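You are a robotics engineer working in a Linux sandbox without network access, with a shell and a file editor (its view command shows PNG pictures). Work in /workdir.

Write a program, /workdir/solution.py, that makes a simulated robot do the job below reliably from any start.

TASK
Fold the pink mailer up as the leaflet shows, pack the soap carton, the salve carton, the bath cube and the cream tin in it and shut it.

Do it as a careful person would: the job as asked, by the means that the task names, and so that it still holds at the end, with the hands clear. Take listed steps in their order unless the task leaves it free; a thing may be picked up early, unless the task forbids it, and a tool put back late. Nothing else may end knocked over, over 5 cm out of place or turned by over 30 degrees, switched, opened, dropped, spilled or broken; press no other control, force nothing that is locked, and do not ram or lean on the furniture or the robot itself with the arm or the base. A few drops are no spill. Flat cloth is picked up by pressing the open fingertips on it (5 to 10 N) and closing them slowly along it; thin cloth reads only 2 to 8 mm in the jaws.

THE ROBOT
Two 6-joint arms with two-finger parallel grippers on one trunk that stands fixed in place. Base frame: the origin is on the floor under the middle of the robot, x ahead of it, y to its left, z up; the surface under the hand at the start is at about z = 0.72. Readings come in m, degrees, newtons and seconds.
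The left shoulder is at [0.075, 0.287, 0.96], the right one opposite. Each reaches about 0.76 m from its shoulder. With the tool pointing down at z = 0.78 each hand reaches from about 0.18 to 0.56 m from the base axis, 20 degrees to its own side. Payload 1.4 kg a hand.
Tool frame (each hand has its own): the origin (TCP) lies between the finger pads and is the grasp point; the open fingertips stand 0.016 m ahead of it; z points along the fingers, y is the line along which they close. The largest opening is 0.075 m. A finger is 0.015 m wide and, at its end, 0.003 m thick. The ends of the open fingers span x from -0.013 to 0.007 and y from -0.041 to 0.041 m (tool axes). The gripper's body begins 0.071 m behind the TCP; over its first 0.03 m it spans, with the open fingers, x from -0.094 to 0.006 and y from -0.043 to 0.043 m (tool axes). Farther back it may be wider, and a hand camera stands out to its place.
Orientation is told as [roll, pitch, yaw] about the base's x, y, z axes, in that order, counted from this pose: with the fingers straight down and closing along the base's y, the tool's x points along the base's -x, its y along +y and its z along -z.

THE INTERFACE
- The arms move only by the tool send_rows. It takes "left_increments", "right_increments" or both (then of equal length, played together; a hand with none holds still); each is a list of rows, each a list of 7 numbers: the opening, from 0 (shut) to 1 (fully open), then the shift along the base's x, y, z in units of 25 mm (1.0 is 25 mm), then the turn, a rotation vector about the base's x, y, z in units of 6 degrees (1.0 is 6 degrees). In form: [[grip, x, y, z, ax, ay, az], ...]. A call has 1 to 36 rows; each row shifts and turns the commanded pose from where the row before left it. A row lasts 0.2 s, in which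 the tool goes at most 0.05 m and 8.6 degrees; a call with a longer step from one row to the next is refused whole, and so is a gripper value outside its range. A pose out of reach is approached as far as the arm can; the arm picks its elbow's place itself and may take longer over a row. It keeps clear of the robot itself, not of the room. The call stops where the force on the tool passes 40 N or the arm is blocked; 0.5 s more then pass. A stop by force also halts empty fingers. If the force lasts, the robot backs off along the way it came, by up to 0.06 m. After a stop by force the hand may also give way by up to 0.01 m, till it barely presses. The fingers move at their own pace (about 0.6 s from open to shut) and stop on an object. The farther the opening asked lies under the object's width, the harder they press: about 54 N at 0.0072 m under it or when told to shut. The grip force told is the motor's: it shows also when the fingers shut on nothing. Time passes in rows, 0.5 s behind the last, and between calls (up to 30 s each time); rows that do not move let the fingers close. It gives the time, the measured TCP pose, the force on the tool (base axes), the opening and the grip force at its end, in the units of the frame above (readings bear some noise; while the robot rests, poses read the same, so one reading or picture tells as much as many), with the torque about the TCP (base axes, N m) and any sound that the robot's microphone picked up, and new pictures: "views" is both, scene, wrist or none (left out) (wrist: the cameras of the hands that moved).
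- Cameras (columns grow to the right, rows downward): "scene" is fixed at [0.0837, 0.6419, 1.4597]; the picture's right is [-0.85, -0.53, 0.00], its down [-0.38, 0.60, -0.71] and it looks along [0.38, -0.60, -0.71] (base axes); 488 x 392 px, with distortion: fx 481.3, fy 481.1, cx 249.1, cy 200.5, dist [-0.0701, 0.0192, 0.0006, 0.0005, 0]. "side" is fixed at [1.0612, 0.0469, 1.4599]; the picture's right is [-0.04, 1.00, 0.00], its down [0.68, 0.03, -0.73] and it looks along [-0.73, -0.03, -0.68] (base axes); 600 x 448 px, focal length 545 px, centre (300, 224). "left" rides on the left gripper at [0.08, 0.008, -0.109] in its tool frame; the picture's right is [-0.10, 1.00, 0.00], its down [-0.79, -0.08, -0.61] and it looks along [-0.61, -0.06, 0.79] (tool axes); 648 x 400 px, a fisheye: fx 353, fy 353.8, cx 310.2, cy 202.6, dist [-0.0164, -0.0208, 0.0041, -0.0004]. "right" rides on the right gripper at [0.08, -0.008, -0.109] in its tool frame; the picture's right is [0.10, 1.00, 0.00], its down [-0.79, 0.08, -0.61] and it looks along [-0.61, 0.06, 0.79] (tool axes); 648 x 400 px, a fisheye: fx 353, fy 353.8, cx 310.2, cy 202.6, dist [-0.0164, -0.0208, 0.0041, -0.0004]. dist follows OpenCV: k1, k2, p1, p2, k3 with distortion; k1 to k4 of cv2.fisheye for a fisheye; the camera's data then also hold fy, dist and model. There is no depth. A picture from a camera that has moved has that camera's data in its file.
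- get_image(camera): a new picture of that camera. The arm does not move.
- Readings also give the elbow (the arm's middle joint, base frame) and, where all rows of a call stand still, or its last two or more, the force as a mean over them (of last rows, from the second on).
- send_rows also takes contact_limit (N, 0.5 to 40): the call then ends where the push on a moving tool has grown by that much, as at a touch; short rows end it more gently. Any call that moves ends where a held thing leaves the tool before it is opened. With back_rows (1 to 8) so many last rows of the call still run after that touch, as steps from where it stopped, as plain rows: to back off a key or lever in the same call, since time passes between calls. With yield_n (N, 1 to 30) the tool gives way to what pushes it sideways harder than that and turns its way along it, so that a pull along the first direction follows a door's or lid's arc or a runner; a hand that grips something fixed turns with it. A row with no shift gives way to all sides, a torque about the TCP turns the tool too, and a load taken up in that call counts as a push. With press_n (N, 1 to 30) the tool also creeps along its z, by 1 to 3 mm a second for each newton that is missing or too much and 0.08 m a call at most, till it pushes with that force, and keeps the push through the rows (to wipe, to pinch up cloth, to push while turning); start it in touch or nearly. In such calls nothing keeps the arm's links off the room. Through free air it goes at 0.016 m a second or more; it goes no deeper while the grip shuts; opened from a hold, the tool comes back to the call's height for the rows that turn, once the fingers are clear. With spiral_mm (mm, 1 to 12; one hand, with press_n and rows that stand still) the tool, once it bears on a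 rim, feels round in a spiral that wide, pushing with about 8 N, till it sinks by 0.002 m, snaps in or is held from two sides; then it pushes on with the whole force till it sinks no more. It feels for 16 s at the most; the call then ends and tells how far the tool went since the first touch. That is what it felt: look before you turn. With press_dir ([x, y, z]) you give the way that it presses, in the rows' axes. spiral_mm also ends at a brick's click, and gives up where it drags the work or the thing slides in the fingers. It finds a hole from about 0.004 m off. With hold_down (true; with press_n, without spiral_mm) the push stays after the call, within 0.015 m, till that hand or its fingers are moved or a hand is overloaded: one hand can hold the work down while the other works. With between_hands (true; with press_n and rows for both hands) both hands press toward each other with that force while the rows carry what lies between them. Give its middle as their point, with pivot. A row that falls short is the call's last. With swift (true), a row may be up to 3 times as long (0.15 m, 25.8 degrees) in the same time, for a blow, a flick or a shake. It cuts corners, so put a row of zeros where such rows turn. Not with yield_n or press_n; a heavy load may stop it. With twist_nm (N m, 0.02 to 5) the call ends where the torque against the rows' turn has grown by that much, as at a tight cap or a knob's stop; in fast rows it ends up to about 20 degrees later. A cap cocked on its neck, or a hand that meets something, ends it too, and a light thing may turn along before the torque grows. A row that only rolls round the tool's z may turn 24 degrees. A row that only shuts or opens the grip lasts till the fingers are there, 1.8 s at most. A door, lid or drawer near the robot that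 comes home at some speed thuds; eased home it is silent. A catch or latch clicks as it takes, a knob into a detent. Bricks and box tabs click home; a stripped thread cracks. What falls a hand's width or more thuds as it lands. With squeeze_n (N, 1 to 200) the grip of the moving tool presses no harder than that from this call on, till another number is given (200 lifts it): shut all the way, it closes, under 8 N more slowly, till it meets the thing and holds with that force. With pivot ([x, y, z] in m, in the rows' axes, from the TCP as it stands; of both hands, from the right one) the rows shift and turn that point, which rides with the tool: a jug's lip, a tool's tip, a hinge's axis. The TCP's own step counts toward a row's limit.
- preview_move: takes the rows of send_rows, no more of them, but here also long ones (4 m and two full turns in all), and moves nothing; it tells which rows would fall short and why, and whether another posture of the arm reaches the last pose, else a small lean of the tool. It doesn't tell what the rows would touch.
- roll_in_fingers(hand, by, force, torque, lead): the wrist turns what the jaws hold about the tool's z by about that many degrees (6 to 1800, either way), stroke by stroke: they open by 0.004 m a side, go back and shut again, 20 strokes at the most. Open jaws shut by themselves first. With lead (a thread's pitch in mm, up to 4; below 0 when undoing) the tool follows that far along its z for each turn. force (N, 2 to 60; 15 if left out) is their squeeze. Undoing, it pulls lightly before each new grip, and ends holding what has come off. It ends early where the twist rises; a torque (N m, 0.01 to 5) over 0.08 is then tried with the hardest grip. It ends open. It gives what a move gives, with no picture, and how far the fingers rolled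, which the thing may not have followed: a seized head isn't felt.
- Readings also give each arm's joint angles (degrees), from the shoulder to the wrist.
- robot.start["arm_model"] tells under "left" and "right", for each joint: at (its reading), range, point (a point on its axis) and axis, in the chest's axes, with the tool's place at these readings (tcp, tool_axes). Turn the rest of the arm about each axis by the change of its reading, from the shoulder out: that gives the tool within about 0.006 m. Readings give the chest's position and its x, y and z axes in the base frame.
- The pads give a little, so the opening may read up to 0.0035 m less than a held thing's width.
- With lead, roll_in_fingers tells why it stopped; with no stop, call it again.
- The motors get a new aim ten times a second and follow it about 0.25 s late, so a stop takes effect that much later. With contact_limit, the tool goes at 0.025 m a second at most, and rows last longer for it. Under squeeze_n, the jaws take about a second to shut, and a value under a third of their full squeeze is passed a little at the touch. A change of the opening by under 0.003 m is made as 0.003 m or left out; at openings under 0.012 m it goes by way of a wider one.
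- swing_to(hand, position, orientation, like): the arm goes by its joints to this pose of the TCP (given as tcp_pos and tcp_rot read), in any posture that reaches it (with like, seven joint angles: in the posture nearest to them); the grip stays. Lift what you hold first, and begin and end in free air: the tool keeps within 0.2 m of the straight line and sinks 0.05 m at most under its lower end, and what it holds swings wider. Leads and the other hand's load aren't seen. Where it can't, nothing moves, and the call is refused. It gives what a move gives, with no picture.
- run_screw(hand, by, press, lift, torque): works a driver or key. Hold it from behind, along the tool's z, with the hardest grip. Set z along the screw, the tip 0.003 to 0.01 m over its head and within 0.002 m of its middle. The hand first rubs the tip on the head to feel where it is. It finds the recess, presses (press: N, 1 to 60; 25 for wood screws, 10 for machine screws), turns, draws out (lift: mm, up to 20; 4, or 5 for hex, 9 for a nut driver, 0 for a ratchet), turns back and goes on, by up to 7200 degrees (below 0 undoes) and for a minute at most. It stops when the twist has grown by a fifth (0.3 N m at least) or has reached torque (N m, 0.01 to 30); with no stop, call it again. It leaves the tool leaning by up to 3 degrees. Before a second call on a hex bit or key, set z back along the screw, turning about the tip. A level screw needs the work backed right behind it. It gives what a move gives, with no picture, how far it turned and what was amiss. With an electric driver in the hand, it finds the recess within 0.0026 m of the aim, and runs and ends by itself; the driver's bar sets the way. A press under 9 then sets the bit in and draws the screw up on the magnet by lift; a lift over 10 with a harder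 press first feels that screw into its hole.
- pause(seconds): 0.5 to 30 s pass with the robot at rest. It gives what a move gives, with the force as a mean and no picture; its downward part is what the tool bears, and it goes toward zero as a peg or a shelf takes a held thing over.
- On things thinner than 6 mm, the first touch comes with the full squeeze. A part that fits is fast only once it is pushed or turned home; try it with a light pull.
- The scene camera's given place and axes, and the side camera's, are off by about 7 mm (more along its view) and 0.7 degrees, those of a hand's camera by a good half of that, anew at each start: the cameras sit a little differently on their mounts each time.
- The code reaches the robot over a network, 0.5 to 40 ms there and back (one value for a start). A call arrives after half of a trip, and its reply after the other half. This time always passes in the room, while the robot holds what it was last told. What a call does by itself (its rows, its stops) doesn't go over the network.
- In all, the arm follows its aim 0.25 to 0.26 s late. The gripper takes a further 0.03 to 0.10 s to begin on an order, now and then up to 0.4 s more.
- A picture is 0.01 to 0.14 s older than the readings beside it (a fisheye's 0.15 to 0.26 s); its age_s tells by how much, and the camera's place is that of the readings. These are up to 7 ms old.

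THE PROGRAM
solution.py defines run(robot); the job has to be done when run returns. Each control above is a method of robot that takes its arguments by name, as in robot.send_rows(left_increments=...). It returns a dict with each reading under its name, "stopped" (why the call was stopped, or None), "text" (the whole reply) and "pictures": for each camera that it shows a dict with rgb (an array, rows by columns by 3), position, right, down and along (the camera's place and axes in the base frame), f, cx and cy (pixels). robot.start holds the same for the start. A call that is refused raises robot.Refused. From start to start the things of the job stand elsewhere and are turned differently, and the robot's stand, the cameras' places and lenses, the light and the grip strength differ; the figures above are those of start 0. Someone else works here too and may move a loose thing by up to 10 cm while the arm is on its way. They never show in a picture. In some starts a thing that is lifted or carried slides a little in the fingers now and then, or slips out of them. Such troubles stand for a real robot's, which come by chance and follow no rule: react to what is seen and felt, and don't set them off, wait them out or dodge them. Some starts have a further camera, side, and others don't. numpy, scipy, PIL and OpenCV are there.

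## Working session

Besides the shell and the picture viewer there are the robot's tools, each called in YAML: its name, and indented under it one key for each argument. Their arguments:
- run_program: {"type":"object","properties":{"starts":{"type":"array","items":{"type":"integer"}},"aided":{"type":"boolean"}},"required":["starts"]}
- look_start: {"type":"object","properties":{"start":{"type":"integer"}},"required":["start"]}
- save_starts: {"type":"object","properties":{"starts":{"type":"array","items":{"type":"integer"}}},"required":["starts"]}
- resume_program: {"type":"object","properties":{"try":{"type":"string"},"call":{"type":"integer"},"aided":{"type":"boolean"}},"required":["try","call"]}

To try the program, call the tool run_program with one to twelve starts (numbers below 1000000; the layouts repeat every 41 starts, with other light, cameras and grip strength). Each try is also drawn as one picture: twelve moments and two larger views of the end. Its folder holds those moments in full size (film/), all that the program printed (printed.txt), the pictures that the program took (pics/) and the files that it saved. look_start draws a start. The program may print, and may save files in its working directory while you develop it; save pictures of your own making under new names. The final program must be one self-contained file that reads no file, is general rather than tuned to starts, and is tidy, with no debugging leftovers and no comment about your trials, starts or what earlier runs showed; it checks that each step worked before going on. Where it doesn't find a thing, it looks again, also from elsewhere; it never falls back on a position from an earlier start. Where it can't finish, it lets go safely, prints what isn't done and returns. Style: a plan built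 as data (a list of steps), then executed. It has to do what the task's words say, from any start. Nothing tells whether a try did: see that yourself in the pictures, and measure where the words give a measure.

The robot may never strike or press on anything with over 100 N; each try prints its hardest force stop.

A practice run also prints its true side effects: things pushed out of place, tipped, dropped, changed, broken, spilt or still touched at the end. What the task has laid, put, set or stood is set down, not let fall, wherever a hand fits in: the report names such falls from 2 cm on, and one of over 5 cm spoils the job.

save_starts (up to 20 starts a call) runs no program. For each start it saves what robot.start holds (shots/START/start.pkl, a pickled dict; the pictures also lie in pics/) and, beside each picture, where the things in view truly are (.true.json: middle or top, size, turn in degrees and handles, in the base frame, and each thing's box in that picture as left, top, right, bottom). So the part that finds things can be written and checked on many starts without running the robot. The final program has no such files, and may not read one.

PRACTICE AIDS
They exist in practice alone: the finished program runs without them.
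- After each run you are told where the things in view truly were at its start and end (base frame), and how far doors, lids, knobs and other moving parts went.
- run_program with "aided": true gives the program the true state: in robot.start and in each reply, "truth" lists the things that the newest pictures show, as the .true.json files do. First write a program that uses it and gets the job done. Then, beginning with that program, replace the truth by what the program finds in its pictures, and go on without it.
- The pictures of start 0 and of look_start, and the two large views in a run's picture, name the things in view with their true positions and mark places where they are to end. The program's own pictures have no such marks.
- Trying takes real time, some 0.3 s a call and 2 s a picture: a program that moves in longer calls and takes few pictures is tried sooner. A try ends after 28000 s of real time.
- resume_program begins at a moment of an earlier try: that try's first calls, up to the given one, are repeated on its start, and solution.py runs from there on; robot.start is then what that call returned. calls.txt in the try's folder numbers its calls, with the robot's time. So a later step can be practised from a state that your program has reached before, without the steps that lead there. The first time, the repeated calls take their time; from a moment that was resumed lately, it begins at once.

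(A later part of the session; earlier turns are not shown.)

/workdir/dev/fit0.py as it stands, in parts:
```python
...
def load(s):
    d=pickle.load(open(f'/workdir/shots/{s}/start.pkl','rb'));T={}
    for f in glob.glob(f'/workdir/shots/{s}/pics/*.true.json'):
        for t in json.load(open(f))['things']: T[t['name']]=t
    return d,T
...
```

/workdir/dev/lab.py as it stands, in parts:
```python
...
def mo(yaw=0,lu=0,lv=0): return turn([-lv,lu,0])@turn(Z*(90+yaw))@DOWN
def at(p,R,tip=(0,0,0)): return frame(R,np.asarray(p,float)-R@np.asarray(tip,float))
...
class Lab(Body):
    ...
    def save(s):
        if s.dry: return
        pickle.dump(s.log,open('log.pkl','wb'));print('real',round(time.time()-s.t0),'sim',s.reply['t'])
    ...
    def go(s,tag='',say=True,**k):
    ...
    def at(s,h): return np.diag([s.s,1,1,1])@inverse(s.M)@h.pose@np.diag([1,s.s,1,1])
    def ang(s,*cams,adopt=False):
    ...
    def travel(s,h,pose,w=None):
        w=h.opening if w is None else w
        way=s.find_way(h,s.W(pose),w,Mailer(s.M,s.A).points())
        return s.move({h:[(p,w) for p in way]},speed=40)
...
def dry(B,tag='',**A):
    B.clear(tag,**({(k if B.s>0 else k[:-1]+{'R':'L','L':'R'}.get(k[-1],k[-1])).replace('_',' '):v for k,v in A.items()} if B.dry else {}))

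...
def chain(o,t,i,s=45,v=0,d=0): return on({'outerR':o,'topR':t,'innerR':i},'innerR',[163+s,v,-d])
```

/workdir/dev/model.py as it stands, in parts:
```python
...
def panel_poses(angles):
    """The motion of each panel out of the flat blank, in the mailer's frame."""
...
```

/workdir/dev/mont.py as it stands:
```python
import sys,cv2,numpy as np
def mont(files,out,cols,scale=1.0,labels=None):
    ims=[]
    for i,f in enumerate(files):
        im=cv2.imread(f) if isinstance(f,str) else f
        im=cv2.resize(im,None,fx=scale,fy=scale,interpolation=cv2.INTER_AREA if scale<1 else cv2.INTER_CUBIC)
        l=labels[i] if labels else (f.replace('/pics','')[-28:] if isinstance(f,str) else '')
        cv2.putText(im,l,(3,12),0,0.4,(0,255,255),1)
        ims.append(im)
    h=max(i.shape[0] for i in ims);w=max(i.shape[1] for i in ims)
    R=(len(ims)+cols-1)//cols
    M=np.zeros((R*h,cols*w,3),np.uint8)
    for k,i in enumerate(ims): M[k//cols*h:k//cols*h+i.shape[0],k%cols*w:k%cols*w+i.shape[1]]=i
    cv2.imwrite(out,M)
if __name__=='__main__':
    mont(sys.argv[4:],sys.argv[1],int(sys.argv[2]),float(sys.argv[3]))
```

```bash
cd /workdir; cat dev/lab.py; cat solution.py; cat dry.sh
```

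```text
# development harness round Body
from body import *
from model import *
import pickle,time,copy
np.set_printoptions(precision=1,suppress=True,linewidth=170)
def mo(yaw=0,lu=0,lv=0): return turn([-lv,lu,0])@turn(Z*(90+yaw))@DOWN
def at(p,R,tip=(0,0,0)): return frame(R,np.asarray(p,float)-R@np.asarray(tip,float))
def push(F,R,tip): return np.r_[F,np.cross(R@np.asarray(tip,float),F)/1000]
def short(k):
    k=k[12:];side='R' if k.startswith('right') else 'L' if k.startswith('left') else ''
    k=k.split(' ',1)[1] if side else k
    return {'wall top':'top','lid wing':'wing','tuck flap':'tuck'}.get(k,k.replace(' wall',''))+side
class Dry:
    def __init__(s,B): s.start={'t':0}
    def get_image(s,**k): raise RuntimeError('dry')
    def send_rows(s,**k): return dict(stopped=None,t=0,left_grasp_force=0,right_grasp_force=0)
class Lab(Body):
    def __init__(s,robot,start='37',resume=None):
        s.log=[];s.truth={};s.n=0;s.t0=time.time();s.A={};s.dry=robot is None
        if s.dry:
            robot=Dry(s)
            if not resume: robot.start=pickle.load(open(f'/workdir/runs/004_start{start}/log.pkl','rb'))[0]
        if resume:
            s.log=pickle.load(open(f'/workdir/runs/{resume[0]}/log.pkl','rb'))[:resume[1]+1];s.n=resume[1]
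            s.robot=robot;s.hands=copy.deepcopy(s.log[-1]['hands']);s.M=s.log[-1]['M'];s.A=dict(s.log[-1].get('A',{}));s.left,s.right=s.hands.values();s.reply=robot.start
            for h in s.hands.values(): h.force=np.r_[h.force,0,0,0][:6]
            return
        Body.__init__(s,robot);c=pickle.load(open('/workdir/dev/cal.pkl','rb'))
        for n,h in s.hands.items(): h.set_errors(c[start,n]);h.goal=h.pose
        s.note(robot.start);s.M=s.where();s.keep(robot.start)
    def note(s,r):
        for t in r.get('truth',[]) or []: s.truth[t['name']]=t
    def where(s):
        m=s.truth['pink mailer'];return frame(turn(Z*m['yaw']),[m['centre'][0]*1000,m['centre'][1]*1000,0])
    def keep(s,r): s.log.append(dict(r,hands=copy.deepcopy(s.hands),M=s.M,A=dict(s.A)))
    def take(s,r):
        if s.dry:
            for h in s.hands.values(): h.joints=h.wanted;h.width=h.opening
            s.reply=r;return
        Body.take(s,r);s.n+=1;s.note(r);s.keep(r)
    def save(s):
        if s.dry: return
        pickle.dump(s.log,open('log.pkl','wb'));print('real',round(time.time()-s.t0),'sim',s.reply['t'])
    def look(s,c):
        r=s.robot.get_image(camera=c);s.note(r);s.n+=1;s.keep(r);return r['pictures'][c]
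    s=1
    @property
    def own(s): return s.right if s.s>0 else s.left
    @property
    def oth(s): return s.left if s.s>0 else s.right
    def W(s,P): return s.M@np.diag([s.s,1,1,1])@P@np.diag([1,s.s,1,1])
    def go(s,tag='',say=True,**k):
        paths={};S=s.M[:3,:3]@np.diag([s.s,1,1])
        for n,h in (('own',s.own),('oth',s.oth)):
            if n in k:
                paths[h]=[]
                for w in k.pop(n):
                    w=(w if isinstance(w,tuple) else (w,))+(None,None)
                    paths[h].append((None if w[0] is None else s.W(w[0]),w[1],None if w[2] is None else (np.r_[w[2],0,0,0][:6].reshape(2,3)@S.T*[[1],[s.s]]).ravel()))
        try: r=s.move(paths,**k)
        except Trouble as e:
            print('TROUBLE',e);s.save();raise
        if say and not s.dry: print(s.n,tag,*[f"{h.name[0]} {s.at(h)[:3,3]} off {S.T@(h.pose-h.goal)[:3,3]} w {h.width:.1f}" for h in paths],*[])
        for x in r:
            if not x.startswith(('left','right','chest')) and x not in ('t','text','stopped','truth','pictures'): print('  !!',s.n,x,r[x])
        return r
    def at(s,h): return np.diag([s.s,1,1,1])@inverse(s.M)@h.pose@np.diag([1,s.s,1,1])
    def ang(s,*cams,adopt=False):
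        if s.dry: return
        s.truth={}
        for c in cams or ('side',): s.look(c)
        m=s.truth.get('pink mailer');o=''
        if m:
            D=inverse(s.M)@s.where();o=f"at {D[:2,3]} {turn_of(D[:3,:3])[2]:.0f} z{m['centre'][2]} t{m['tilt']}"
            if adopt: s.M=s.where();s.log[-1]['M']=s.M
        new={short(k):t['now'] for k,t in s.truth.items() if 'now' in t}
        print('   ',s.n,o,{k:v for k,v in new.items() if abs(v-s.A.get(k,0))>=1.5});s.A.update(new);s.log[-1]['A']=dict(s.A)
    def travel(s,h,pose,w=None):
        w=h.opening if w is None else w
        way=s.find_way(h,s.W(pose),w,Mailer(s.M,s.A).points())
        return s.move({h:[(p,w) for p in way]},speed=40)
    def clear(s,tag='',**A):
        s.A.update(A)
        if s.dry:
            from off import report
            print(tag,report(s.M,s.A,**{n:(inverse(s.M)@h.goal,h.opening) for n,h in s.hands.items()}),'lead',[round(np.linalg.norm((h.aim-h.arm.chain(h.wanted)[0])[:3,3])) for h in s.hands.values()])
def flip(B,h,edge,out,O0,span,roll,F=22,lift=2,N=10,toe=5,say=True):
    """edge: point on the card's edge; out: outward direction; O0: upright hand closing along out; span: anchor to edge"""
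    out=np.asarray(out,float);s=np.sign(O0[:,1]@out);ax=np.cross(out,Z)
    I=lambda w:(0,-s*w/2,0);U=lambda w:(0,s*w/2,0);n=h.name;key='own' if h is B.own else 'oth'
    p=np.asarray(edge,float)-span*out+[0,0,2.7];w=min(75,span+13);O=turn(ax*-math.degrees(2.7/span))@O0
    go=lambda path,**k:B.go(**{key:path},say=False,**k)
    f=lambda t:say and not B.dry and print(B.n,t,carry(B.at(h),I(h.width)).round(1),carry(B.at(h),U(h.width)).round(1),'w',round(h.width,1),B.reply[n+'_grasp_force'],end=' ')
    P=at(p,O,I(span));load=lambda a,b,O=O:push([0,0,-a],O,I(span))+push([0,0,-b],O,U(span))
    B.travel(h,frame(origin=Z*30)@P,w)
    go([frame(origin=Z*8)@P,P,(None,None,load(4,4))],speed=6,wait=1);f('set')
    go([(None,span)],wait=3);f('shut')
    go([(None,None,load(F,toe))],wait=1);f('load')
    go([(None,span-8)],wait=4,squeeze_n=N);f('grip')
    path=[(None,None,load(F,toe/2)),(None,None,load(F,0))]
    for a in (0,2,5,*np.linspace(9,roll,4)):
        O=turn(ax*a)@O0;path.append((at(p,O,I(span)),None,load(F,-lift*min(1,a/5),O)))
    go(path,wait=2);f('top')
    if say: B.ang(n)
    go([(None,min(75,span+14),load(F*.8,0,O)),(at(p+4*out,O,I(span)),None,[0,0,0]),at(p+4*out+[0,0,45],O0,I(span))],squeeze_n=200)
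def drag(B,h,x,y,yaw,O=None,p=(0,25,3),F=22,w=73):
    goal=frame(turn(Z*yaw),[x,y,0]);O=mo(0) if O is None else O;P=at(p,O)
    B.travel(h,at(np.add(p,[0,0,30]),O),w);a=B.W(P);b=goal@inverse(B.M)@a
    f=np.r_[0,0,-F,0,0,0];d=(b-a)[:3,3];t=turn_of(b[:3,:3]@a[:3,:3].T)[2]
    v=unit(np.r_[d[:2],np.radians(t)*60]);g=f+0.29*(F+1.8)*np.r_[v[0],v[1],0,0,0,v[2]*.06]
    B.move({h:[a,(None,None,f)]},speed=8);B.move({h:[(None,None,g),b,(None,None,f),(None,None,f*0),frame(origin=Z*35)@b]},speed=10)
    B.M=goal;B.ang(h.name,adopt=True)
def natural(h,p,lean=None):
    d=(np.asarray(p,float)-h.arm.points[0])[:2];lean=np.clip((np.linalg.norm(d)-400)/4,0,30) if lean is None else lean
    return frame(turn(Z*math.degrees(math.atan2(d[1],d[0])))@turn(-Y*lean)@DOWN,p)
def drag2(B,x,y,yaw,u=130,v=0,F=7,say=True):
    goal=frame(turn(Z*yaw),[x,y,0]);pts={B.right:[u,v,3],B.left:[-u,v,3]};paths={}
    for h,p in pts.items():
        a=carry(B.M,p);way=B.find_way(h,natural(h,a+Z*30),0,Mailer(B.M,B.A).points());B.move({h:[(q,0) for q in way]},speed=40)
    for h,p in pts.items():
        P=[carry(blend(B.M,goal,s),p) for s in np.linspace(0,1,7)];f=np.r_[0,0,-F,0,0,0]
        g=lambda a,b:f+np.r_[unit(b-a)*.29*(F+.9)*min(1,np.linalg.norm(b-a)/1),0,0,0]
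        paths[h]=[natural(h,P[0]),(None,None,f),(None,None,g(P[0],P[1]))]+[(natural(h,b),None,g(a,b)) for a,b in zip(P,P[1:])]+[(None,None,f),(None,None,f*0),natural(h,P[-1]+Z*30)]
    B.move(paths,speed=9);B.M=goal
    if say: B.ang('side',adopt=True)
MIR=lambda P:np.diag([-1,1,1,1])@P@np.diag([1,-1,1,1])
def slack(B,h,T,w,t):
    m=h.margin(T)
    if m<4: return m-30
    s=h.shape(T,w);d=np.linalg.norm(s[:,:3]-T[:3,3],axis=1);k=d>14;scale=np.clip(d[k]/80,.25,1)
    return min(((t.query(s[k,:3])[0]-1.5-s[k,3])/scale).min(),((s[k,2]-s[k,3])/scale).min(),trunk_gap(s)-15,m)
def drag3(B,x,y,yaw,F=7,say=True):
    goal=frame(turn(Z*yaw),[x,y,0]);paths={};up=frame(origin=Z*30);pts={}
    Ms=[blend(B.M,goal,s) for s in (0,.5,1)];ts=[cKDTree(Mailer(M,B.A).points()) for M in Ms]
    for h in (B.right,B.left):
        opts=[at([140,v,3],mo(a,lu,lv)) for v in (0,-25,25) for a in (-90,-60,0,30,60,90) for lu in (0,15) for lv in (0,-15,-30)]
        opts=[P if h is B.right else MIR(P) for P in opts]
        pts[h]=max(opts,key=lambda P:min(20,*(slack(B,h,M@P,0,t) for M,t in zip(Ms,ts))))
    for h,p in pts.items():
        way=B.find_way(h,up@B.M@p,0,Mailer(B.M,B.A).points());B.move({h:[(q,0) for q in way]},speed=40)
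    for h,p in pts.items():
        Q=[blend(B.M,goal,s)@p for s in np.linspace(0,1,7)];f=np.r_[0,0,-F,0,0,0]
        g=lambda a,b:f+np.r_[unit((b-a)[:3,3])*.29*(F+.9)*min(1,np.linalg.norm((b-a)[:3,3])),0,0,0]
        paths[h]=[Q[0],(None,None,f),(None,None,g(Q[0],Q[1]))]+[(b,None,g(a,b)) for a,b in zip(Q,Q[1:])]+[(None,None,f)]
    B.move(paths,speed=9,wait=1);B.M=goal
    if not B.dry: print(B.n,'drag',*[f'{(h.pose-h.goal)[:3,3]} {h.felt}' for h in paths])
    B.move({h:[(None,None,f*0),up@h.goal] for h in paths},speed=15)
    if say: B.ang('side',adopt=True)
def hold(B,p,O,F=14):
    B.travel(B.oth,at(np.add(p,[0,0,25]),O),0);B.go(oth=[at(p,O),(None,None,[0,0,-F])],speed=8,say=False)
def unhold(B,d=(0,0,30)): B.go(oth=[(None,None,[0,0,0]),frame(origin=d)@B.at(B.oth)],say=False)
def on(ang,name,p): return carry(panel_poses(ang)[name],p)
def dry(B,tag='',**A):
    B.clear(tag,**({(k if B.s>0 else k[:-1]+{'R':'L','L':'R'}.get(k[-1],k[-1])).replace('_',' '):v for k,v in A.items()} if B.dry else {}))

def E(wall,phi,om,sg,l=24,r=42,w=0,rel=0):
    s=1 if wall=='back' else -1;n=wall+' earR'
    return panel_poses({wall:phi,n:om})[n]@at([95+l,s*(54+r),0 if w else 1.35],turn(Y*-rel)@turn(Z*s*sg)@mo(0,90,0),(0,-w/2,0))
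def pinch_ear(B,wall,sg,om,phi=0,holder=None):
    s=1 if wall=='back' else -1;n=wall+'_earR';cam=B.own.name
    w=36;tip=(0,-w/2,0);O=turn(Z*s*10)@mo(0,52,0);P=panel_poses({wall:phi})[wall]
    B.travel(B.own,P@at([160,s*88,14],O,tip),w)
    if holder: hold(B,*holder)
    dry(B)
    B.go('in',own=[P@at([150,s*87,5.5],O,tip),P@at([135,s*85,5.5],O,tip)],speed=6);dry(B)
    B.go('up',own=[E(wall,phi,a,g,38,36,w,rel) for a,rel,g in ((30,15,sg*.45),(45,10,sg*.7),(om,4,sg))]+[E(wall,phi,om,sg,w=w)],speed=6);dry(B,**{n:om})
    B.go('shut',own=[(E(wall,phi,om,sg,w=w*k),w*k) for k in (.75,.5,.25,0)],wait=3);B.ang(cam)
def sweep(B,wall,keys,F=.8):
    s=1 if wall=='back' else -1;n=wall+' earR';phi=B.A[wall];path=[]
    for om,l,r,d,O in keys:
        P=panel_poses({wall:phi,n:om})[n];path.append((at(carry(P,[95+l,s*(54+r),-d]),O),0,P[:3,2]*F*(om>10)))
    B.travel(B.own,path[0][0],0);dry(B)
    if B.dry:
        for k,p in zip(keys[1:],path[1:]): B.go(own=[p]);dry(B,k[0],**{n.replace(' ','_'):k[0]})
    else: B.go('sweep',own=path[1:],speed=8,wait=1);B.ang(B.own.name)
    return path
def chain(o,t,i,s=45,v=0,d=0): return on({'outerR':o,'topR':t,'innerR':i},'innerR',[163+s,v,-d])
import sys; sys.path.insert(0,'/workdir/dev')
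from lab import *
def run(robot):
    B=Lab(robot,resume=('057_start37',141));B.s=1
    w=60;v=0;lv=-28;tip=lambda w:(0,w/2,0)
    B.travel(B.own,at(chain(41,1,16,42,v,14),mo(0,42,-20),tip(w)),w);dry(B)
    for o,t,i,lu,w,d in ((42,1,17,42,60,3),(70,8,22,35,60,3),(90,15,28,25,60,3),(92,35,37,18,60,2),(92,50,44,12,60,0),(92,65,57,6,50,0),(91,80,70,0,34,0),(90,88,82,0,20,0)):
        B.go(f'{o} {t} {i}',own=[(at(chain(o,t,i,42,v,d),mo(0,lu,lv),tip(w)),w,[-.5,0,-.7*(t>40)])],speed=6,say=o>80);dry(B,t,outerR=o,topR=t,innerR=i)
        if o>80: B.ang('right')
    B.go('shut',own=[(at([95,v,17],mo(0,0,lv)),0,[0,0,0])],wait=5,squeeze_n=15);B.ang('right','side','left')
    B.save()
cd /workdir; python3 -c "
import solution; solution.run(None)" 2>&1 | grep -v '^  ' | tail -${1:-40}
```

```bash
cd /workdir; cat dev/body.py; cat dev/kin.py; cat dev/off.py
```

```text
from kin import *
import functools
from scipy.spatial import cKDTree
from scipy.spatial.distance import cdist

# ---------------------------------------------------------------- moving the hands
# Poses are those of the point between the fingers' ends, with the tool's axes, in
# the world: the base's frame, raised to the table.

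HANDS = ('left', 'right')
TABLE = frame(origin=(0, 0, 720))
TIPS = frame(origin=(0, 0, 15.5))
OPEN = 75.0
TRUNK = np.array([155.0, 131.0])
STIFFNESS = np.array([78.0, 78.0, 78.0, 10.0, 10.0, 10.0])
FRICTION = np.array([0.25, 0.76, 0.28, 0.15, 0.34, 0.35])


FINGER = np.array([(0, -6, 6, 2.5), (15, -19, 7, 5), (35, -37, 8, 10), (50, -53, 9, 17), (63, -84, 10, 28)], float)


class Trouble(Exception):
    """A step did not go as planned."""


def block(*spans, step=14.0):
    """Points on the faces of a box."""
    axes = [np.linspace(a, b, math.ceil((b - a) / step) + 1) for a, b in spans]
    grid = np.stack(np.meshgrid(*axes), -1).reshape(-1, 3)
    return grid[np.any([(grid[:, i] == a) | (grid[:, i] == b) for i, (a, b) in enumerate(spans)], 0)]


def finger_points(opening):
    points = []
    for depth in (0, 7, 15, 25, 35, 43, 50, 57, 63):
        low, high, thick = (np.interp(depth, FINGER[:, 0], FINGER[:, i]) for i in (1, 2, 3))
        for x in np.linspace(low, high, 3 + depth // 15):
            points += [(x, s * (opening / 2 + y), -depth) for s in (1, -1) for y in (0, thick)]
    return np.array(points)


@functools.lru_cache(maxsize=None)
def hand_shape(opening, side):
    """Balls (x, y, z, radius) that stand for the gripper, in the frame of its tips."""
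    wide = max(30 + opening / 2, 66 - opening / 2)
    points = np.concatenate([finger_points(opening), block((-94, 10), (-wide, wide), (-88, -68), step=20),
                             block((-94, 6), (-43, 43), (-102, -88), step=20)])
    balls = [(-44, 0, -depth, 31) for depth in (120, 140, 160, 185)] + [(-80, 0, -112, 18), (86, -8 * side, -138, 19)]
    balls += [(x, -8 * side, -138, 7) for x in range(-10, 70, 10)]
    return np.concatenate([np.c_[points, np.zeros(len(points))], balls])


def gap(first, second):
    return (cdist(first[:, :3], second[:, :3]) - first[:, 3:] - second[:, 3]).min()


def trunk_gap(shape):
    """What is left of the room that the robot keeps between an arm and its own trunk."""
    beyond = shape[:, [0, 2]] - TRUNK
    return (np.linalg.norm(np.maximum(beyond, 0), axis=1) + np.minimum(beyond.max(1), 0) - shape[:, 3]).min() - 12


class Hand:
    """One arm with what is known of its errors, and what it was last told."""

    def __init__(self, name, start):
        self.name = name
        self.side = 1 if name == 'right' else -1
        self.arm = Arm(start['arm_model'][name], np.array(start['chest position']))
        self.friction = FRICTION.copy()
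        self.way = np.zeros(6)
        self.force = np.zeros(6)
        self.set_errors(np.zeros(18))
        self.read(start)
        self.aim = tool_pose(start, name)
        self.goal, self.opening = self.pose, min(OPEN, self.width)
        self.wanted = self.joints

    def set_errors(self, errors):
        """Offsets of the joints, of the camera on the hand and of the arm's foot: six numbers each."""
        self.errors = errors
        self.offsets = errors[:6] * [0, 1, 1, 1, 1, 1]
        foot = frame(origin=self.arm.points[0])
        self.base = inverse(TABLE) @ foot @ nudge(errors[12:]) @ inverse(foot)

    def read(self, reply):
        self.joints = self.arm.joints(tool_pose(reply, self.name))
        self.width = 1000 * reply[self.name + '_grip_width']
        self.felt = np.array(reply[self.name + '_contact_force'])

    def pose_at(self, joints):
        return self.base @ self.arm.chain(joints + self.offsets)[0] @ TIPS

    @property
    def pose(self):
        return self.pose_at(self.joints)

    def joints_for(self, pose):
        joints = self.arm.joints(inverse(self.base) @ pose @ inverse(TIPS))
        return None if joints is None else joints - self.offsets

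    def margin(self, pose):
        return self.arm.margin(self.joints_for(pose))

    def shape(self, pose, opening):
        """Balls that stand for the hand and its arm, in the world."""
        hand = hand_shape(2 * round(float(opening) / 2), self.side)
        tool, points, axes = self.arm.chain(self.joints_for(pose) + self.offsets)
        _, shoulder, elbow, wrist, yoke, _ = carry(self.base, points)
        centre = carry(self.base @ tool, self.arm.centre)
        links = [np.c_[np.linspace(shoulder, elbow, 8), np.full(8, 36)], np.c_[np.linspace(elbow, wrist, 9), np.full(9, 36)],
                 [(*wrist, 45), (*(centre + 65 * unit(yoke - centre)), 37), (*(wrist + centre) / 2, 36)]]
        return np.concatenate([np.c_[carry(pose, hand[:, :3]), hand[:, 3]], *links])

    def levers(self, joints):
        """The joints' torques for a unit push of the tips along, and a unit twist about, each of the world's axes."""
        tool, points, axes = self.arm.chain(joints)
        return np.c_[np.cross(axes, (tool @ TIPS)[:3, 3] - points) / 1000, axes]

    def rows_to(self, pose, opening, force):
        """Rows that bring the tips to a pose and push there, led ahead by the joints' friction and give."""
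        joints = self.joints_for(pose)
        self.way = np.clip(self.way + (joints - self.wanted) / 0.03, -1, 1)
        lead = self.friction * self.way + np.degrees(self.levers(joints) @ force / STIFFNESS)
        aim = self.arm.chain(joints + lead)[0]
        step = np.r_[(aim - self.aim)[:3, 3] / 25, turn_of(aim[:3, :3] @ self.aim[:3, :3].T) / 6]
        self.aim, self.wanted, self.goal, self.opening, self.force = aim, joints, pose, opening, force
        return [min(1.0, max(0.0, opening / OPEN)), *step]


class Body:
    """Both hands."""

    def __init__(self, robot):
        self.robot = robot
        self.hands = {name: Hand(name, robot.start) for name in HANDS}
        self.left, self.right = self.hands.values()
        self.reply = robot.start

    def lay_out(self, paths, speed):
        """Cuts paths of (pose, opening, force) into steps of one row, the same number for each hand."""
        steps = {hand: [(hand.goal, hand.opening, hand.force)] for hand in paths}
        for index in range(max(map(len, paths.values()))):
            legs, count = {}, 1
            for hand, path in paths.items():
                begin = steps[hand][-1]
                point = path[index] if index < len(path) else begin
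                point = point if isinstance(point, tuple) else (point,)
                end = tuple(old if new is None else np.asarray(new, float)
                            for old, new in zip(begin, point + (None, None)))
                far = np.linalg.norm((end[0] - begin[0])[:3, 3]) / speed
                round_ = np.linalg.norm(turn_of(end[0][:3, :3] @ begin[0][:3, :3].T)) / min(8.0, 2 + speed / 4)
                count = max(count, math.ceil(max(far, round_, np.linalg.norm((end[2] - begin[2]) * [1, 1, 1, 5, 5, 5]) / 4)))
                legs[hand] = begin, end
            for hand, (begin, end) in legs.items():
                for share in np.arange(1, count + 1) / count:
                    steps[hand].append((blend(begin[0], end[0], share), begin[1] + share * (end[1] - begin[1]),
                                        begin[2] + share * (end[2] - begin[2])))
        return {hand: list_[1:] for hand, list_ in steps.items()}

    def check(self, steps):
        """Raises where a hand would not reach, or the arms would meet."""
        for hand, list_ in steps.items():
            for pose, opening, _ in list_:
                if hand.margin(pose) < 1 or trunk_gap(hand.shape(pose, opening)) < 0:
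                    raise Trouble(f'the {hand.name} hand cannot reach {pose[:3, 3].round()}')
        shapes = {hand: hand.shape(hand.goal, hand.opening) for hand in self.hands.values()}
        least = min(8.0, gap(*shapes.values()) - 1)
        for index in range(len(next(iter(steps.values())))):
            shapes.update({hand: hand.shape(*list_[index][:2]) for hand, list_ in steps.items()})
            if gap(*shapes.values()) < least:
                raise Trouble('the arms would meet')

    def move(self, paths, speed=30.0, wait=0, views='none', **options):
        steps = self.lay_out(paths, speed)
        self.check(steps)
        rows = {hand: [] for hand in steps}
        for index in range(len(next(iter(steps.values())))):
            new = {hand: hand.rows_to(*list_[index]) for hand, list_ in steps.items()}
            parts = math.ceil(max(max(np.linalg.norm(row[1:4]) / 1.95, np.linalg.norm(row[4:]) / 1.4, 1e-9)
                                  for row in new.values()))
            for hand, row in new.items():
                rows[hand] += [[float(row[0]), *(float(v) / parts for v in row[1:])]] * parts
        for list_ in rows.values():
            list_ += [[list_[-1][0], 0, 0, 0, 0, 0, 0]] * wait
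        total = len(next(iter(rows.values())))
        for first in range(0, total, 36):
            calls = {hand.name + '_increments': list_[first:first + 36] for hand, list_ in rows.items()}
            reply = self.robot.send_rows(views=views if first + 36 >= total else 'none', **calls, **options)
            self.take(reply)
            if reply['stopped'] or any('out of reach' in key for key in reply):
                for hand in rows:
                    hand.aim, hand.goal, hand.wanted = tool_pose(reply, hand.name), hand.pose, hand.joints
                    hand.force = np.zeros(6)
                raise Trouble(f'a move was stopped: {reply["stopped"]}')
        return reply

    def route(self, hand, poses):
        """Poses along a way through these, on which the joints turn evenly; None where one is out of reach."""
        if min(map(hand.margin, poses)) < 1:
            return None
        way = []
        for a, b in zip(poses, poses[1:]):
            first, last = hand.joints_for(a), hand.joints_for(b)
            count = math.ceil(max(np.linalg.norm((b - a)[:3, 3]) / 30, np.abs(last - first).max() / 6, 1e-9))
            way += [hand.pose_at(first + share * (last - first)) for share in np.arange(1, count + 1) / count] + [b]
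        return way

    def room(self, hand, pose, opening, things):
        """How far the hand and its arm keep from the things, the table, the trunk and the other arm."""
        shape = hand.shape(pose, opening)
        other = self.left if hand is self.right else self.right
        near = things.query(shape[:, :3], distance_upper_bound=100)[0]
        return min((near - shape[:, 3]).min(), (shape[:, 2] - shape[:, 3]).min(), trunk_gap(shape),
                   gap(shape, other.shape(other.goal, other.opening)) - 6)

    def find_way(self, hand, pose, opening, points):
        """A clear way to a pose: straight, over the top, or round by poses drawn at random."""
        def raised(base, height, aside=0):
            return frame(base[:3, :3], [base[0, 3], base[1, 3] - hand.side * aside, max(height, base[2, 3])])

        def detours():
            yield []
            for aside in (0, 60, 120):
                for height in (70, 110, 150, 200):
                    yield [raised(here, height, aside), raised(pose, height, aside)]
            for _ in range(150):
                yield [frame(turn(draw.normal(0, 12, 3)) @ end[:3, :3], end[:3, 3] + draw.normal([-30, -40 * hand.side, 60], 45))
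                       for end in (here, pose)]

        if hand.margin(pose) < 1:
            raise Trouble(f'the {hand.name} hand cannot reach {pose[:3, 3].round()}')
        here, things, draw = hand.goal, cKDTree(points), np.random.default_rng(0)
        ends = [(end, self.room(hand, end, opening, things) - 1.5) for end in (here, pose)]
        for between in detours():
            way = self.route(hand, [here, *between, pose])
            if way and all(self.room(hand, step, opening, things) >= min(
                    18, *(room + np.linalg.norm((step - end)[:3, 3]) / 8 for end, room in ends))
                    for step in way[len(way) // 2::4] + way):
                return way
        raise Trouble(f'no clear way for the {hand.name} hand to {pose[:3, 3].round()}')

    def take(self, reply):
        self.reply = reply
        for hand in self.hands.values():
            hand.read(reply)
from geo import *

# ---------------------------------------------------------------- the arms


class Arm:
    """Kinematics of one arm, from the model that the robot gives."""

    def __init__(self, model, chest):
        moving = [i for i, (low, high) in enumerate(model['range']) if high > low]
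        self.moving = moving
        self.limits = np.array(model['range'], float)[moving]
        self.axes = unit(np.array(model['axis'], float)[moving])
        self.points = 1000 * (np.array(model['point'], float)[moving] + chest)
        self.home = np.array(model['at'], float)[moving]
        u, _, vt = np.linalg.svd(np.array(model['tool_axes'], float).T)
        self.tool = frame(u @ vt, 1000 * (np.array(model['tcp'], float) + chest))
        base, shoulder, elbow, wrist, yoke, flange = self.points
        centre = flange + self.axes[5] * ((yoke - flange) @ self.axes[5])
        self.centre = carry(inverse(self.tool), centre)
        self.lengths = [np.linalg.norm(b - a) for a, b in ((shoulder, elbow), (elbow, wrist), (wrist, centre))]
        self.offset = np.linalg.norm((shoulder - base)[:2])
        self.zero = np.zeros(6)
        self.zero = self.home - self.joints(self.tool)

    def chain(self, joints):
        """The tool's pose, and each joint's point and axis."""
        motion, points, axes = np.eye(4), [], []
        for point, axis, angle in zip(self.points, self.axes, joints - self.home):
            points.append(carry(motion, point))
            axes.append(motion[:3, :3] @ axis)
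            motion = motion @ about(point, axis * angle)
        return motion @ self.tool, np.array(points), np.array(axes)

    def joints(self, pose):
        """Joint angles for a tool pose; None where the arm is too short."""
        upper, fore, link = self.lengths
        centre = carry(pose, self.centre) - [*self.points[0, :2], self.points[1, 2]]
        heading = math.atan2(centre[1], centre[0])
        out = np.array([math.cos(heading), math.sin(heading), 0.0])
        across = np.array([-out[1], out[0], 0.0])
        along = pose[:3, 2]
        pitch = math.atan2(along @ out, along[2]) % (2 * math.pi)
        r = centre @ out - self.offset - link * math.sin(pitch)
        h = centre[2] - link * math.cos(pitch)
        cosine = (r * r + h * h - upper ** 2 - fore ** 2) / (2 * upper * fore)
        if abs(cosine) > 1:
            return None
        bend = math.acos(cosine)
        lift = math.atan2(r, h) - math.atan2(fore * math.sin(bend), upper + fore * math.cos(bend))
        hinge = out * math.cos(pitch) - Z * math.sin(pitch)
        side = self.axes[0, 2]
        angles = [side * heading, lift, bend, pitch - lift - bend, -side * math.asin(along @ across),
                  side * math.atan2(-pose[:3, 1] @ hinge, pose[:3, 0] @ hinge)]
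        return np.degrees(angles) + self.zero

    def margin(self, joints):
        """How many degrees the joints keep from their limits, and the elbow from being straight."""
        if joints is None:
            return -90.0
        return min(*(joints - self.limits[:, 0]), *(self.limits[:, 1] - joints), joints[2] - self.zero[2] - 8)


def tool_pose(reading, hand):
    rotation = Rotation.from_euler('xyz', reading[hand + '_tcp_rot'], degrees=True).as_matrix()
    return frame(rotation @ DOWN, 1000 * np.array(reading[hand + '_tcp_pos']))
# offline design helpers
from lab import *
_d=pickle.load(open('/workdir/shots/37/start.pkl','rb'))
L,R=Hand('left',_d),Hand('right',_d)
def std(x=380,y=0,yaw=-90): return frame(turn(Z*yaw),[x,y,0])
def panel_gaps(balls,ang,skip=()):
    """balls in the mailer frame -> least distance to each panel"""
    P=panel_poses(ang);o={}
    for n,(_,_,_,ol) in PANELS.items():
        if n in skip: continue
        q=carry(inverse(P[n]),balls[:,:3]);a=np.array(ol,float);b=np.roll(a,-1,0);e=b-a
        t=np.clip(((q[:,None,:2]-a)*e).sum(-1)/((e*e).sum(-1)+1e-9),0,1);d=np.linalg.norm(q[:,None,:2]-a-t[...,None]*e,axis=-1).min(1)
        ins=(((a[:,1]>q[:,1:2])!=(b[:,1]>q[:,1:2]))&(q[:,:1]<a[:,0]+(q[:,1:2]-a[:,1])*e[:,0]/(e[:,1]+1e-12))).sum(1)%2==1
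        o[n]=(np.hypot(np.where(ins,0,d),q[:,2]-1.5)-1.5-balls[:,3]).min()
    return o
def report(M,ang,near=12,**hs):
    sh={};out=[]
    for n,(T,w) in hs.items():
        h={'left':L,'right':R}[n];m=h.margin(M@T)
        if m<-50: out.append(f'{n[0]} unreachable');continue
        s=h.shape(M@T,w);sh[n]=s;b=np.c_[carry(inverse(M),s[:,:3]),s[:,3]]
        out.append(f"{n[0]} m{m:.0f} z{(s[:,2]-s[:,3])[40:].min():.0f} bar{trunk_gap(s):.0f} "+' '.join(f'{p}:{g:.0f}' for p,g in panel_gaps(b,ang).items() if g<near))
    if len(sh)==2: out.append(f'hands {gap(*sh.values()):.0f}')
    return ' | '.join(out)
_dense={n:cloud(i,4.0) for i,n in enumerate(NAMES)}
def tree(ang,skip=()):
    P=panel_poses(ang);return cKDTree(np.concatenate([carry(P[n],_dense[n]) for n in NAMES if n not in skip]))
def score(h,M,T,w,t,tip=(0,0,0),other=None,free=14):
    """least slack (mm) of a hand pose T (mailer frame); near the touching tip less room is asked"""
    m=h.margin(M@T)
    if m<4: return m-30,'reach'
    s=h.shape(M@T,w);b=carry(inverse(M),s[:,:3]);d=np.linalg.norm(b-carry(T,tip),axis=1);k=d>free
    scale=np.clip(d[k]/80,.25,1)
    o={'card':((t.query(b[k])[0]-1.5-s[k,3])/scale).min(),'table':((s[k,2]-s[k,3])/scale).min(),'trunk':trunk_gap(s)+8,'joint':m+4}
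    if other is not None: o['arm']=gap(s,other)
    n=min(o,key=o.get);return o[n],n
def search(h,M,keys,yaws=range(-120,121,15),lus=range(-50,61,10),lvs=range(-60,31,10),top=6,other=None,extra=None):
    """keys: (point, opening, tip, angles, skip)"""
    ts=[tree(k[3],k[4] if len(k)>4 else ()) for k in keys];res=[];floor=-5
    for y in yaws:
        best=(floor,None)
        for lu in lus:
            for lv in lvs:
                O=mo(y,lu,lv);v=(99,'',0)
                for i,(k,t) in enumerate(zip(keys,ts)):
                    v=min(v,(*score(h,M,at(k[0],O,k[2]),k[1],t,k[2],other),i))
                    if v[0]<=best[0]: break
                if v[0]>best[0]: best=(v[0],f'mo({y},{lu},{lv}) {v[0]:.0f} {v[1]}@{v[2]}')
        if best[1]: res.append(best)
    print('; '.join(r[1] for r in sorted(res,reverse=True)[:top]))
def on(ang,name,p): return carry(panel_poses(ang)[name],p)
def crank_pose(wall,phi,om,sg,l=24,r=42):
    s=1 if wall=='back' else -1;n=wall+' earR'
    return panel_poses({wall:phi,n:om})[n]@at([95+l,s*(54+r),1.35],turn(Z*s*sg)@mo(0,90,0))
def crank_plan(M,wall,sg,t=None,l=24,r=42):
    phis=(0,15,30,45,60,75,90,105,120,140);oms=np.arange(-40,81,10);V=np.full((len(phis),len(oms)),-50.)
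    for i,phi in enumerate(phis):
        for j,om in enumerate(oms):
            if phi>95 and om>0 or phi==0 and om<50: continue
            T=M@crank_pose(wall,phi,om,sg,l,r);m=R.margin(T)
            if m>0:
                s=R.shape(T,2);m=min(m,(s[:,2]-s[:,3])[40:].min(),trunk_gap(s))
                if t is not None: m=min(m,(t.query(carry(inverse(M),s[:,:3]))[0]-s[:,3]).min())
            V[i,j]=m
    S=np.minimum(V,30);best=[(S[0,j],S[0,j],[j]) for j in range(len(oms))]
    for i in range(1,len(phis)):
        best=[max(((min(b[0],S[i,j]),b[1]+S[i,j]-(j-k)**2,b[2]+[j]) for k,b in enumerate(best) if abs(j-k)<=3),key=lambda z:z[:2]) for j in range(len(oms))]
    b=max(best,key=lambda z:z[:2]);return b[0],' '.join(f'{p}:{oms[j]}({V[i,j]:.0f})' for i,(p,j) in enumerate(zip(phis,b[2])))
```

View /workdir/start0/pics/000_side.png

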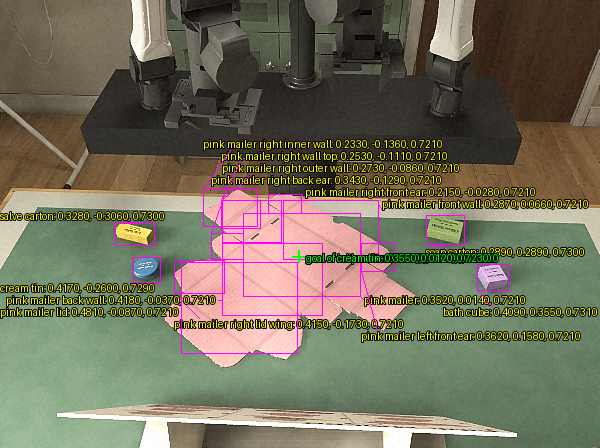

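```bash
cd /workdir; ls runs | tail -12; ls runs/058_start37 runs/058_start37/pics runs/058_start37/film; cat runs/058_start37/printed.txt; cat shots/37/pics/000_side.true.json | head -c 5000
```

```text
047_start37
048_start37
049_start37
050_start37
051_start37
052_start37
053_start37
054_start37
055_start37
056_start37
057_start37
058_start37
runs/058_start37:
calls.txt
film
film.png
log.pkl
pics
printed.txt
solution.py

runs/058_start37/film:
00_255s.png
01_255s.png
02_274s.png
03_274s.png
04_274s.png
05_289s.png
06_289s.png
07_305s.png
08_305s.png
09_305s.png
10_319s.png
11_319s.png

runs/058_start37/pics:
186_side.json
186_side.png
192_right.json
192_right.png
194_right.json
194_right.png
196_right.json
196_right.png
198_right.json
198_right.png
200_right.json
200_right.png
202_right.json
202_right.png
204_right.json
204_right.png
205_side.json
205_side.png
206_left.json
206_left.png
145 90 15 28 r [101.6   2.3  87.4] off [ 3.3 -0.8  0.1] w 59.5
    146 at [0. 0.] 0 z0.722 t0 {'innerR': 25.9, 'topR': 8.2, 'outerR': 92.9, 'front earR': 96.5, 'back earR': 97.3}
147 92 35 37 r [83.   1.5 72.3] off [ 1.6 -0.7  1.7] w 59.5
    148 at [0. 0.] 0 z0.721 t0 {'topR': 24.6, 'innerR': 37.2, 'outerR': 97.7, 'front earR': 108.2, 'back earR': 110.7}
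149 92 50 44 r [78.8  0.9 57.9] off [ 0.3 -0.6  3.5] w 59.5
    150 at [0. 0.] 0 z0.721 t0 {'topR': 47.4, 'innerR': 39.0, 'front earR': 111.6, 'back earR': 113.5}
151 92 65 57 r [71.   4.6 47.5] off [-8.4  3.9 10.4] w 49.8
    152 at [0. 0.] 0 z0.721 t0 {'topR': 53.6, 'innerR': 49.5, 'front earR': 114.2, 'back earR': 116.1}
153 91 80 70 r [73.6  5.  47. ] off [-12.5   5.   22.7] w 39.3
    154 at [0. 0.] 0 z0.721 t0 {'topR': 13.4, 'innerR': 99.2, 'front earR': 109.5, 'back earR': 111.8}
155 90 88 82 r [77.9  7.2 46.8] off [-15.1   7.2  28.3] w 37.1
    156 at [0.1 1. ] 1 z0.721 t0 {'topR': 3.6, 'innerR': 111.2, 'outerR': 96.9, 'front earR': 105.5, 'back earR': 107.6}
157 shut r [80.2  8.2 45.4] off [-14.8   8.2  28.4] w 35.0
    160 at [0.1 1. ] 1 z0.721 t0 {'topR': 20.1, 'innerR': 112.9, 'outerR': 92.4, 'front earR': 96.1, 'back earR': 96.2}
real 40 sim 318.6
{"time_s": 0.0, "things": [{"name": "pink mailer", "centre": [0.366, -0.018, 0.721], "size": [0.196, 0.108, 0.003], "yaw": -85.0, "tilt": 0, "foot_top_z": [0.72, 0.723], "box": [267, 210, 375, 278]}, {"name": "soap carton", "centre": [0.311, 0.261, 0.73], "size": [0.062, 0.042, 0.02], "yaw": -88.0, "tilt": 0, "foot_top_z": [0.72, 0.74], "box": [423, 184, 459, 210]}, {"name": "pink mailer inside", "top": [0.37, -0.017, 0.723], "size": [0.152, 0.081], "yaw": -85.0}, {"name": "salve carton", "centre": [0.319, -0.34, 0.73], "size": [0.068, 0.022, 0.02], "yaw": -75.0, "tilt": 0, "foot_top_z": [0.72, 0.74], "box": [140, 235, 178, 261]}, {"name": "bath cube", "centre": [0.396, 0.298, 0.731], "size": [0.036, 0.036, 0.022], "yaw": -88.0, "tilt": 0, "foot_top_z": [0.72, 0.742], "box": [460, 214, 486, 237]}, {"name": "cream tin", "centre": [0.391, -0.326, 0.729], "size": [0.044, 0.044, 0.019], "yaw": -92.0, "tilt": 0, "foot_top_z":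 [0.72, 0.739], "box": [155, 266, 180, 290]}, {"name": "pink mailer left outer wall", "centre": [0.354, 0.109, 0.721], "moves": "turns", "axis": [1.0, 0.09, 0.0], "pivot": [0.357, 0.08, 0.721], "now": -0.0, "shut_open": [90.0, 0.0], "box": [356, 203, 402, 252]}, {"name": "pink mailer left wall top", "centre": [0.351, 0.141, 0.721], "moves": "turns", "axis": [1.0, 0.09, 0.0], "pivot": [0.351, 0.138, 0.721], "now": 0.0, "shut_open": [90.0, 0.0], "box": [383, 204, 404, 244]}, {"name": "pink mailer left front ear", "centre": [0.274, 0.092, 0.721], "handles": [[0.276, 0.111, 0.721]], "moves": "turns", "axis": [1.0, 0.09, 0.0], "pivot": [0.274, 0.069, 0.721], "now": -0.0, "shut_open": [90.0, 0.0], "box": [346, 189, 375, 210]}, {"name": "pink mailer right inner wall", "centre": [0.384, -0.209, 0.721], "handles": [[0.386, -0.229, 0.721]], "moves": "turns", "axis": [-1.0, -0.09, 0.0], "pivot": [0.382, -0.18, 0.721], "now": 0.0, "shut_open": [90.0, 0.0], "box": [210, 242, 249, 291]}, {"name": "pink mailer right wall top", "centre": [0.381, -0.177, 0.721], "moves": "turns", "axis": [-1.0, -0.09, 0.0], "pivot": [0.381, -0.173, 0.721], "now": 0.0, "shut_open": [90.0, 0.0], "box": [237, 241, 252, 285]}, {"name": "pink mailer left inner wall", "centre": [0.348, 0.173, 0.721], "handles": [[0.346, 0.194, 0.721]], "moves": "turns", "axis": [1.0, 0.09, 0.0], "pivot": [0.351, 0.144, 0.721], "now": 0.0, "shut_open": [90.0, 0.0], "box": [385, 199, 429, 243]}, {"name": "pink mailer right front ear", "centre": [0.296, -0.144, 0.721], "handles": [[0.302, -0.162, 0.721]], "moves": "turns", "axis": [-1.0, -0.09, 0.0], "pivot": [0.292, -0.12, 0.721], "now": -0.0, "shut_open": [90.0, 0.0], "box": [241, 211, 268, 237]}, {"name": "pink mailer right outer wall", "centre": [0.378, -0.145, 0.721], "moves":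 "turns", "axis": [-1.0, -0.09, 0.0], "pivot": [0.375, -0.116, 0.721], "now": -0.0, "shut_open": [90.0, 0.0], "box": [239, 233, 281, 286]}, {"name": "pink mailer left back ear", "centre": [0.436, 0.108, 0.721], "handles": [[0.431, 0.126, 0.721]], "moves": "turns", "axis": [1.0, 0.09, 0.0], "pivot": [0.44, 0.085, 0.721], "now": 0.0, "shut_open": [90.0, 0.0], "box": [374, 248, 404, 276]}, {"name": "pink mailer front wall", "centre": [0.284, -0.026, 0.721], "moves": "turns", "axis": [-0.09, 1.0, 0.0], "pivot": [0.312, -0.023, 0.721], "now": 0.0, "shut_open": [90.0, 0.0], "box": [262, 190, 355, 232]}]}
```

```bash
cd /workdir; python3 dev/mont.py /tmp/m.png 2 1 runs/058_start37/pics/186_side.png runs/058_start37/pics/205_side.png runs/058_start37/pics/196_right.png runs/058_start37/pics/206_left.png; python3 - <<'E'
import pickle
L=pickle.load(open('/workdir/runs/058_start37/log.pkl','rb'))
print(L[141]['A']); print(L[141]['M'].round(2)); print(L[-1]['A'])
E
```

```text
Traceback (most recent call last):
  File "<stdin>", line 2, in <module>
ModuleNotFoundError: No module named 'body'
```

View /tmp/m.png

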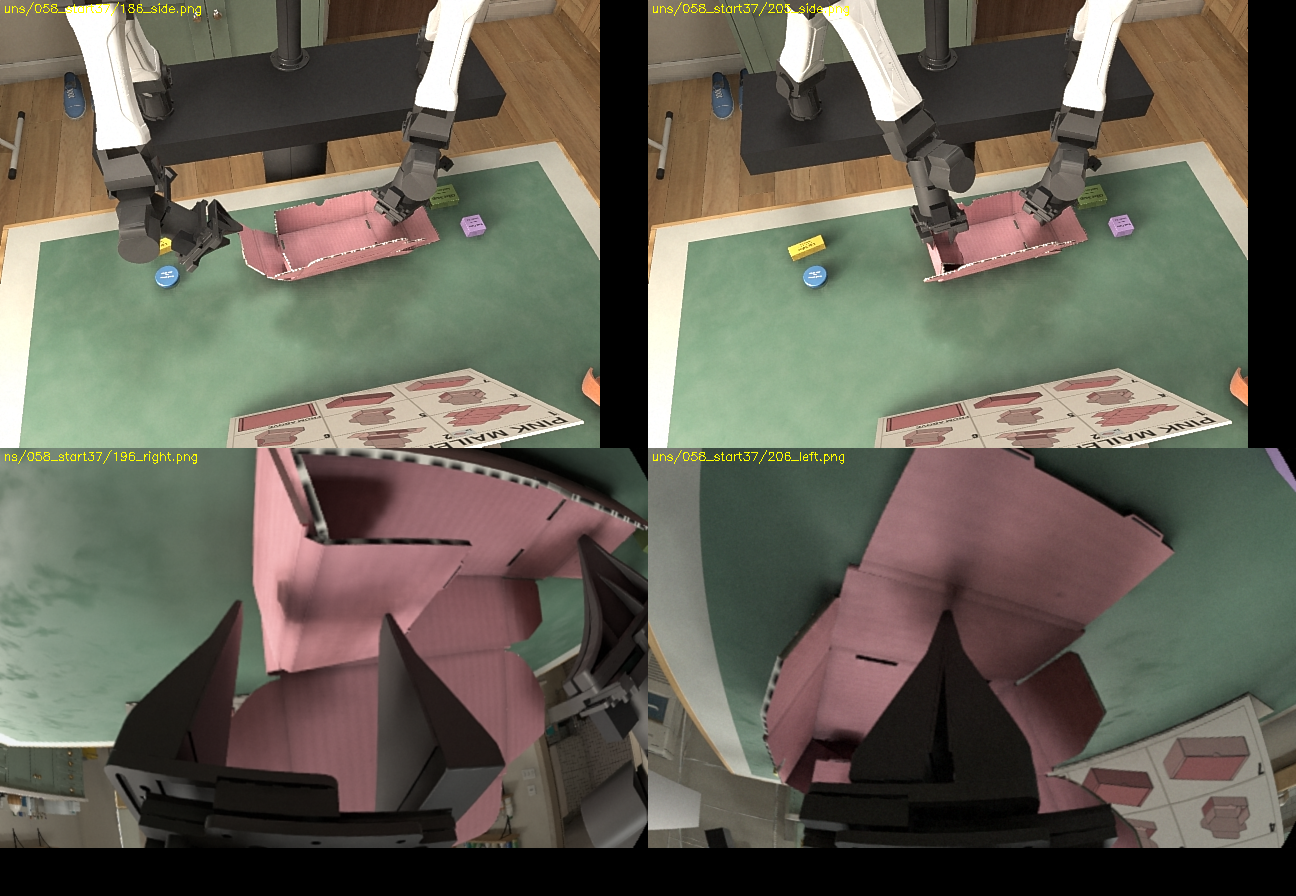

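```bash
cd /workdir; cat > solution.py <<'E'
import sys; sys.path.insert(0,'/workdir/dev')
from lab import *
def run(robot):
    B=Lab(robot,resume=('057_start37',141));B.s=1
    print(B.A)
    w=60;v=0;lv=-28;tip=lambda w:(0,w/2,0)
    B.travel(B.own,at(chain(41,1,16,42,v,14),mo(0,42,-20),tip(w)),w);dry(B)
    for o,t,i,lu,w,d,f in ((42,1,17,42,60,3,0),(68,8,22,35,60,3,0),(80,20,35,25,60,2,0),(80,40,48,18,60,1,1),(80,55,60,12,60,0,2),(82,68,72,6,54,0,3),(85,80,80,0,40,0,3)):
        P=panel_poses({'outerR':o,'topR':t,'innerR':i})['innerR']
        B.go(f'{o} {t} {i}',own=[(at(chain(o,t,i,42,v,d),mo(0,lu,lv),tip(w)),w,P[:3,2]*f)],speed=6,say=o>70);dry(B,t,outerR=o,topR=t,innerR=i)
        if t>30: B.ang('right')
    B.go('shut',own=[(at([96,v,17],mo(0,0,lv)),0,[0,0,-2])],wait=5,squeeze_n=15);B.ang('right')
    B.go('hard',own=[(at([96,v,16.5],mo(0,0,lv)),0,[0,0,-2])],wait=5,squeeze_n=40);B.ang('right','side')
    B.save()
E
./dry.sh
```

```text
{'outerR': 41.5, 'outerL': -0.0, 'topR': 1.4, 'topL': 1.3, 'innerR': 15.8, 'innerL': 0.0, 'front earL': -1.2, 'back earR': 88.6, 'front earR': 80.1, 'back earL': -3.9, 'wingL': 0.0, 'back': 73, 'front': 68, 'wingR': -0.0, 'lid': 0.9, 'tuck': -0.0}
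 l m45 z23 bar61 outerL:-1 topL:6 innerL:11 wingL:2 | r m44 z42 bar61  | hands 241 lead [42, 7]
1 l m45 z23 bar61 outerL:-1 topL:6 innerL:11 wingL:2 | r m40 z48 bar61 innerR:0 | hands 229 lead [42, 3]
8 l m45 z23 bar61 outerL:-1 topL:6 innerL:11 wingL:2 | r m39 z81 bar61 innerR:-0 | hands 177 lead [42, 6]
20 l m45 z23 bar61 outerL:-1 topL:6 innerL:11 wingL:2 | r m42 z86 bar61 innerR:-1 | hands 138 lead [42, 3]
40 l m45 z23 bar61 outerL:-1 topL:6 innerL:11 wingL:2 | r m44 z73 bar61 outerR:12 topR:12 innerR:-1 | hands 117 lead [42, 8]
55 l m45 z23 bar61 outerL:-1 topL:6 innerL:11 wingL:2 | r m46 z58 bar61 innerR:-1 | hands 105 lead [42, 15]
68 l m45 z23 bar61 outerL:-1 topL:6 innerL:11 wingL:2 | r m48 z47 bar61 innerR:-1 | hands 103 lead [42, 24]
80 l m45 z23 bar61 outerL:-1 topL:6 innerL:11 wingL:2 | r m51 z42 bar60 innerR:-1 | hands 105 lead [42, 24]
```

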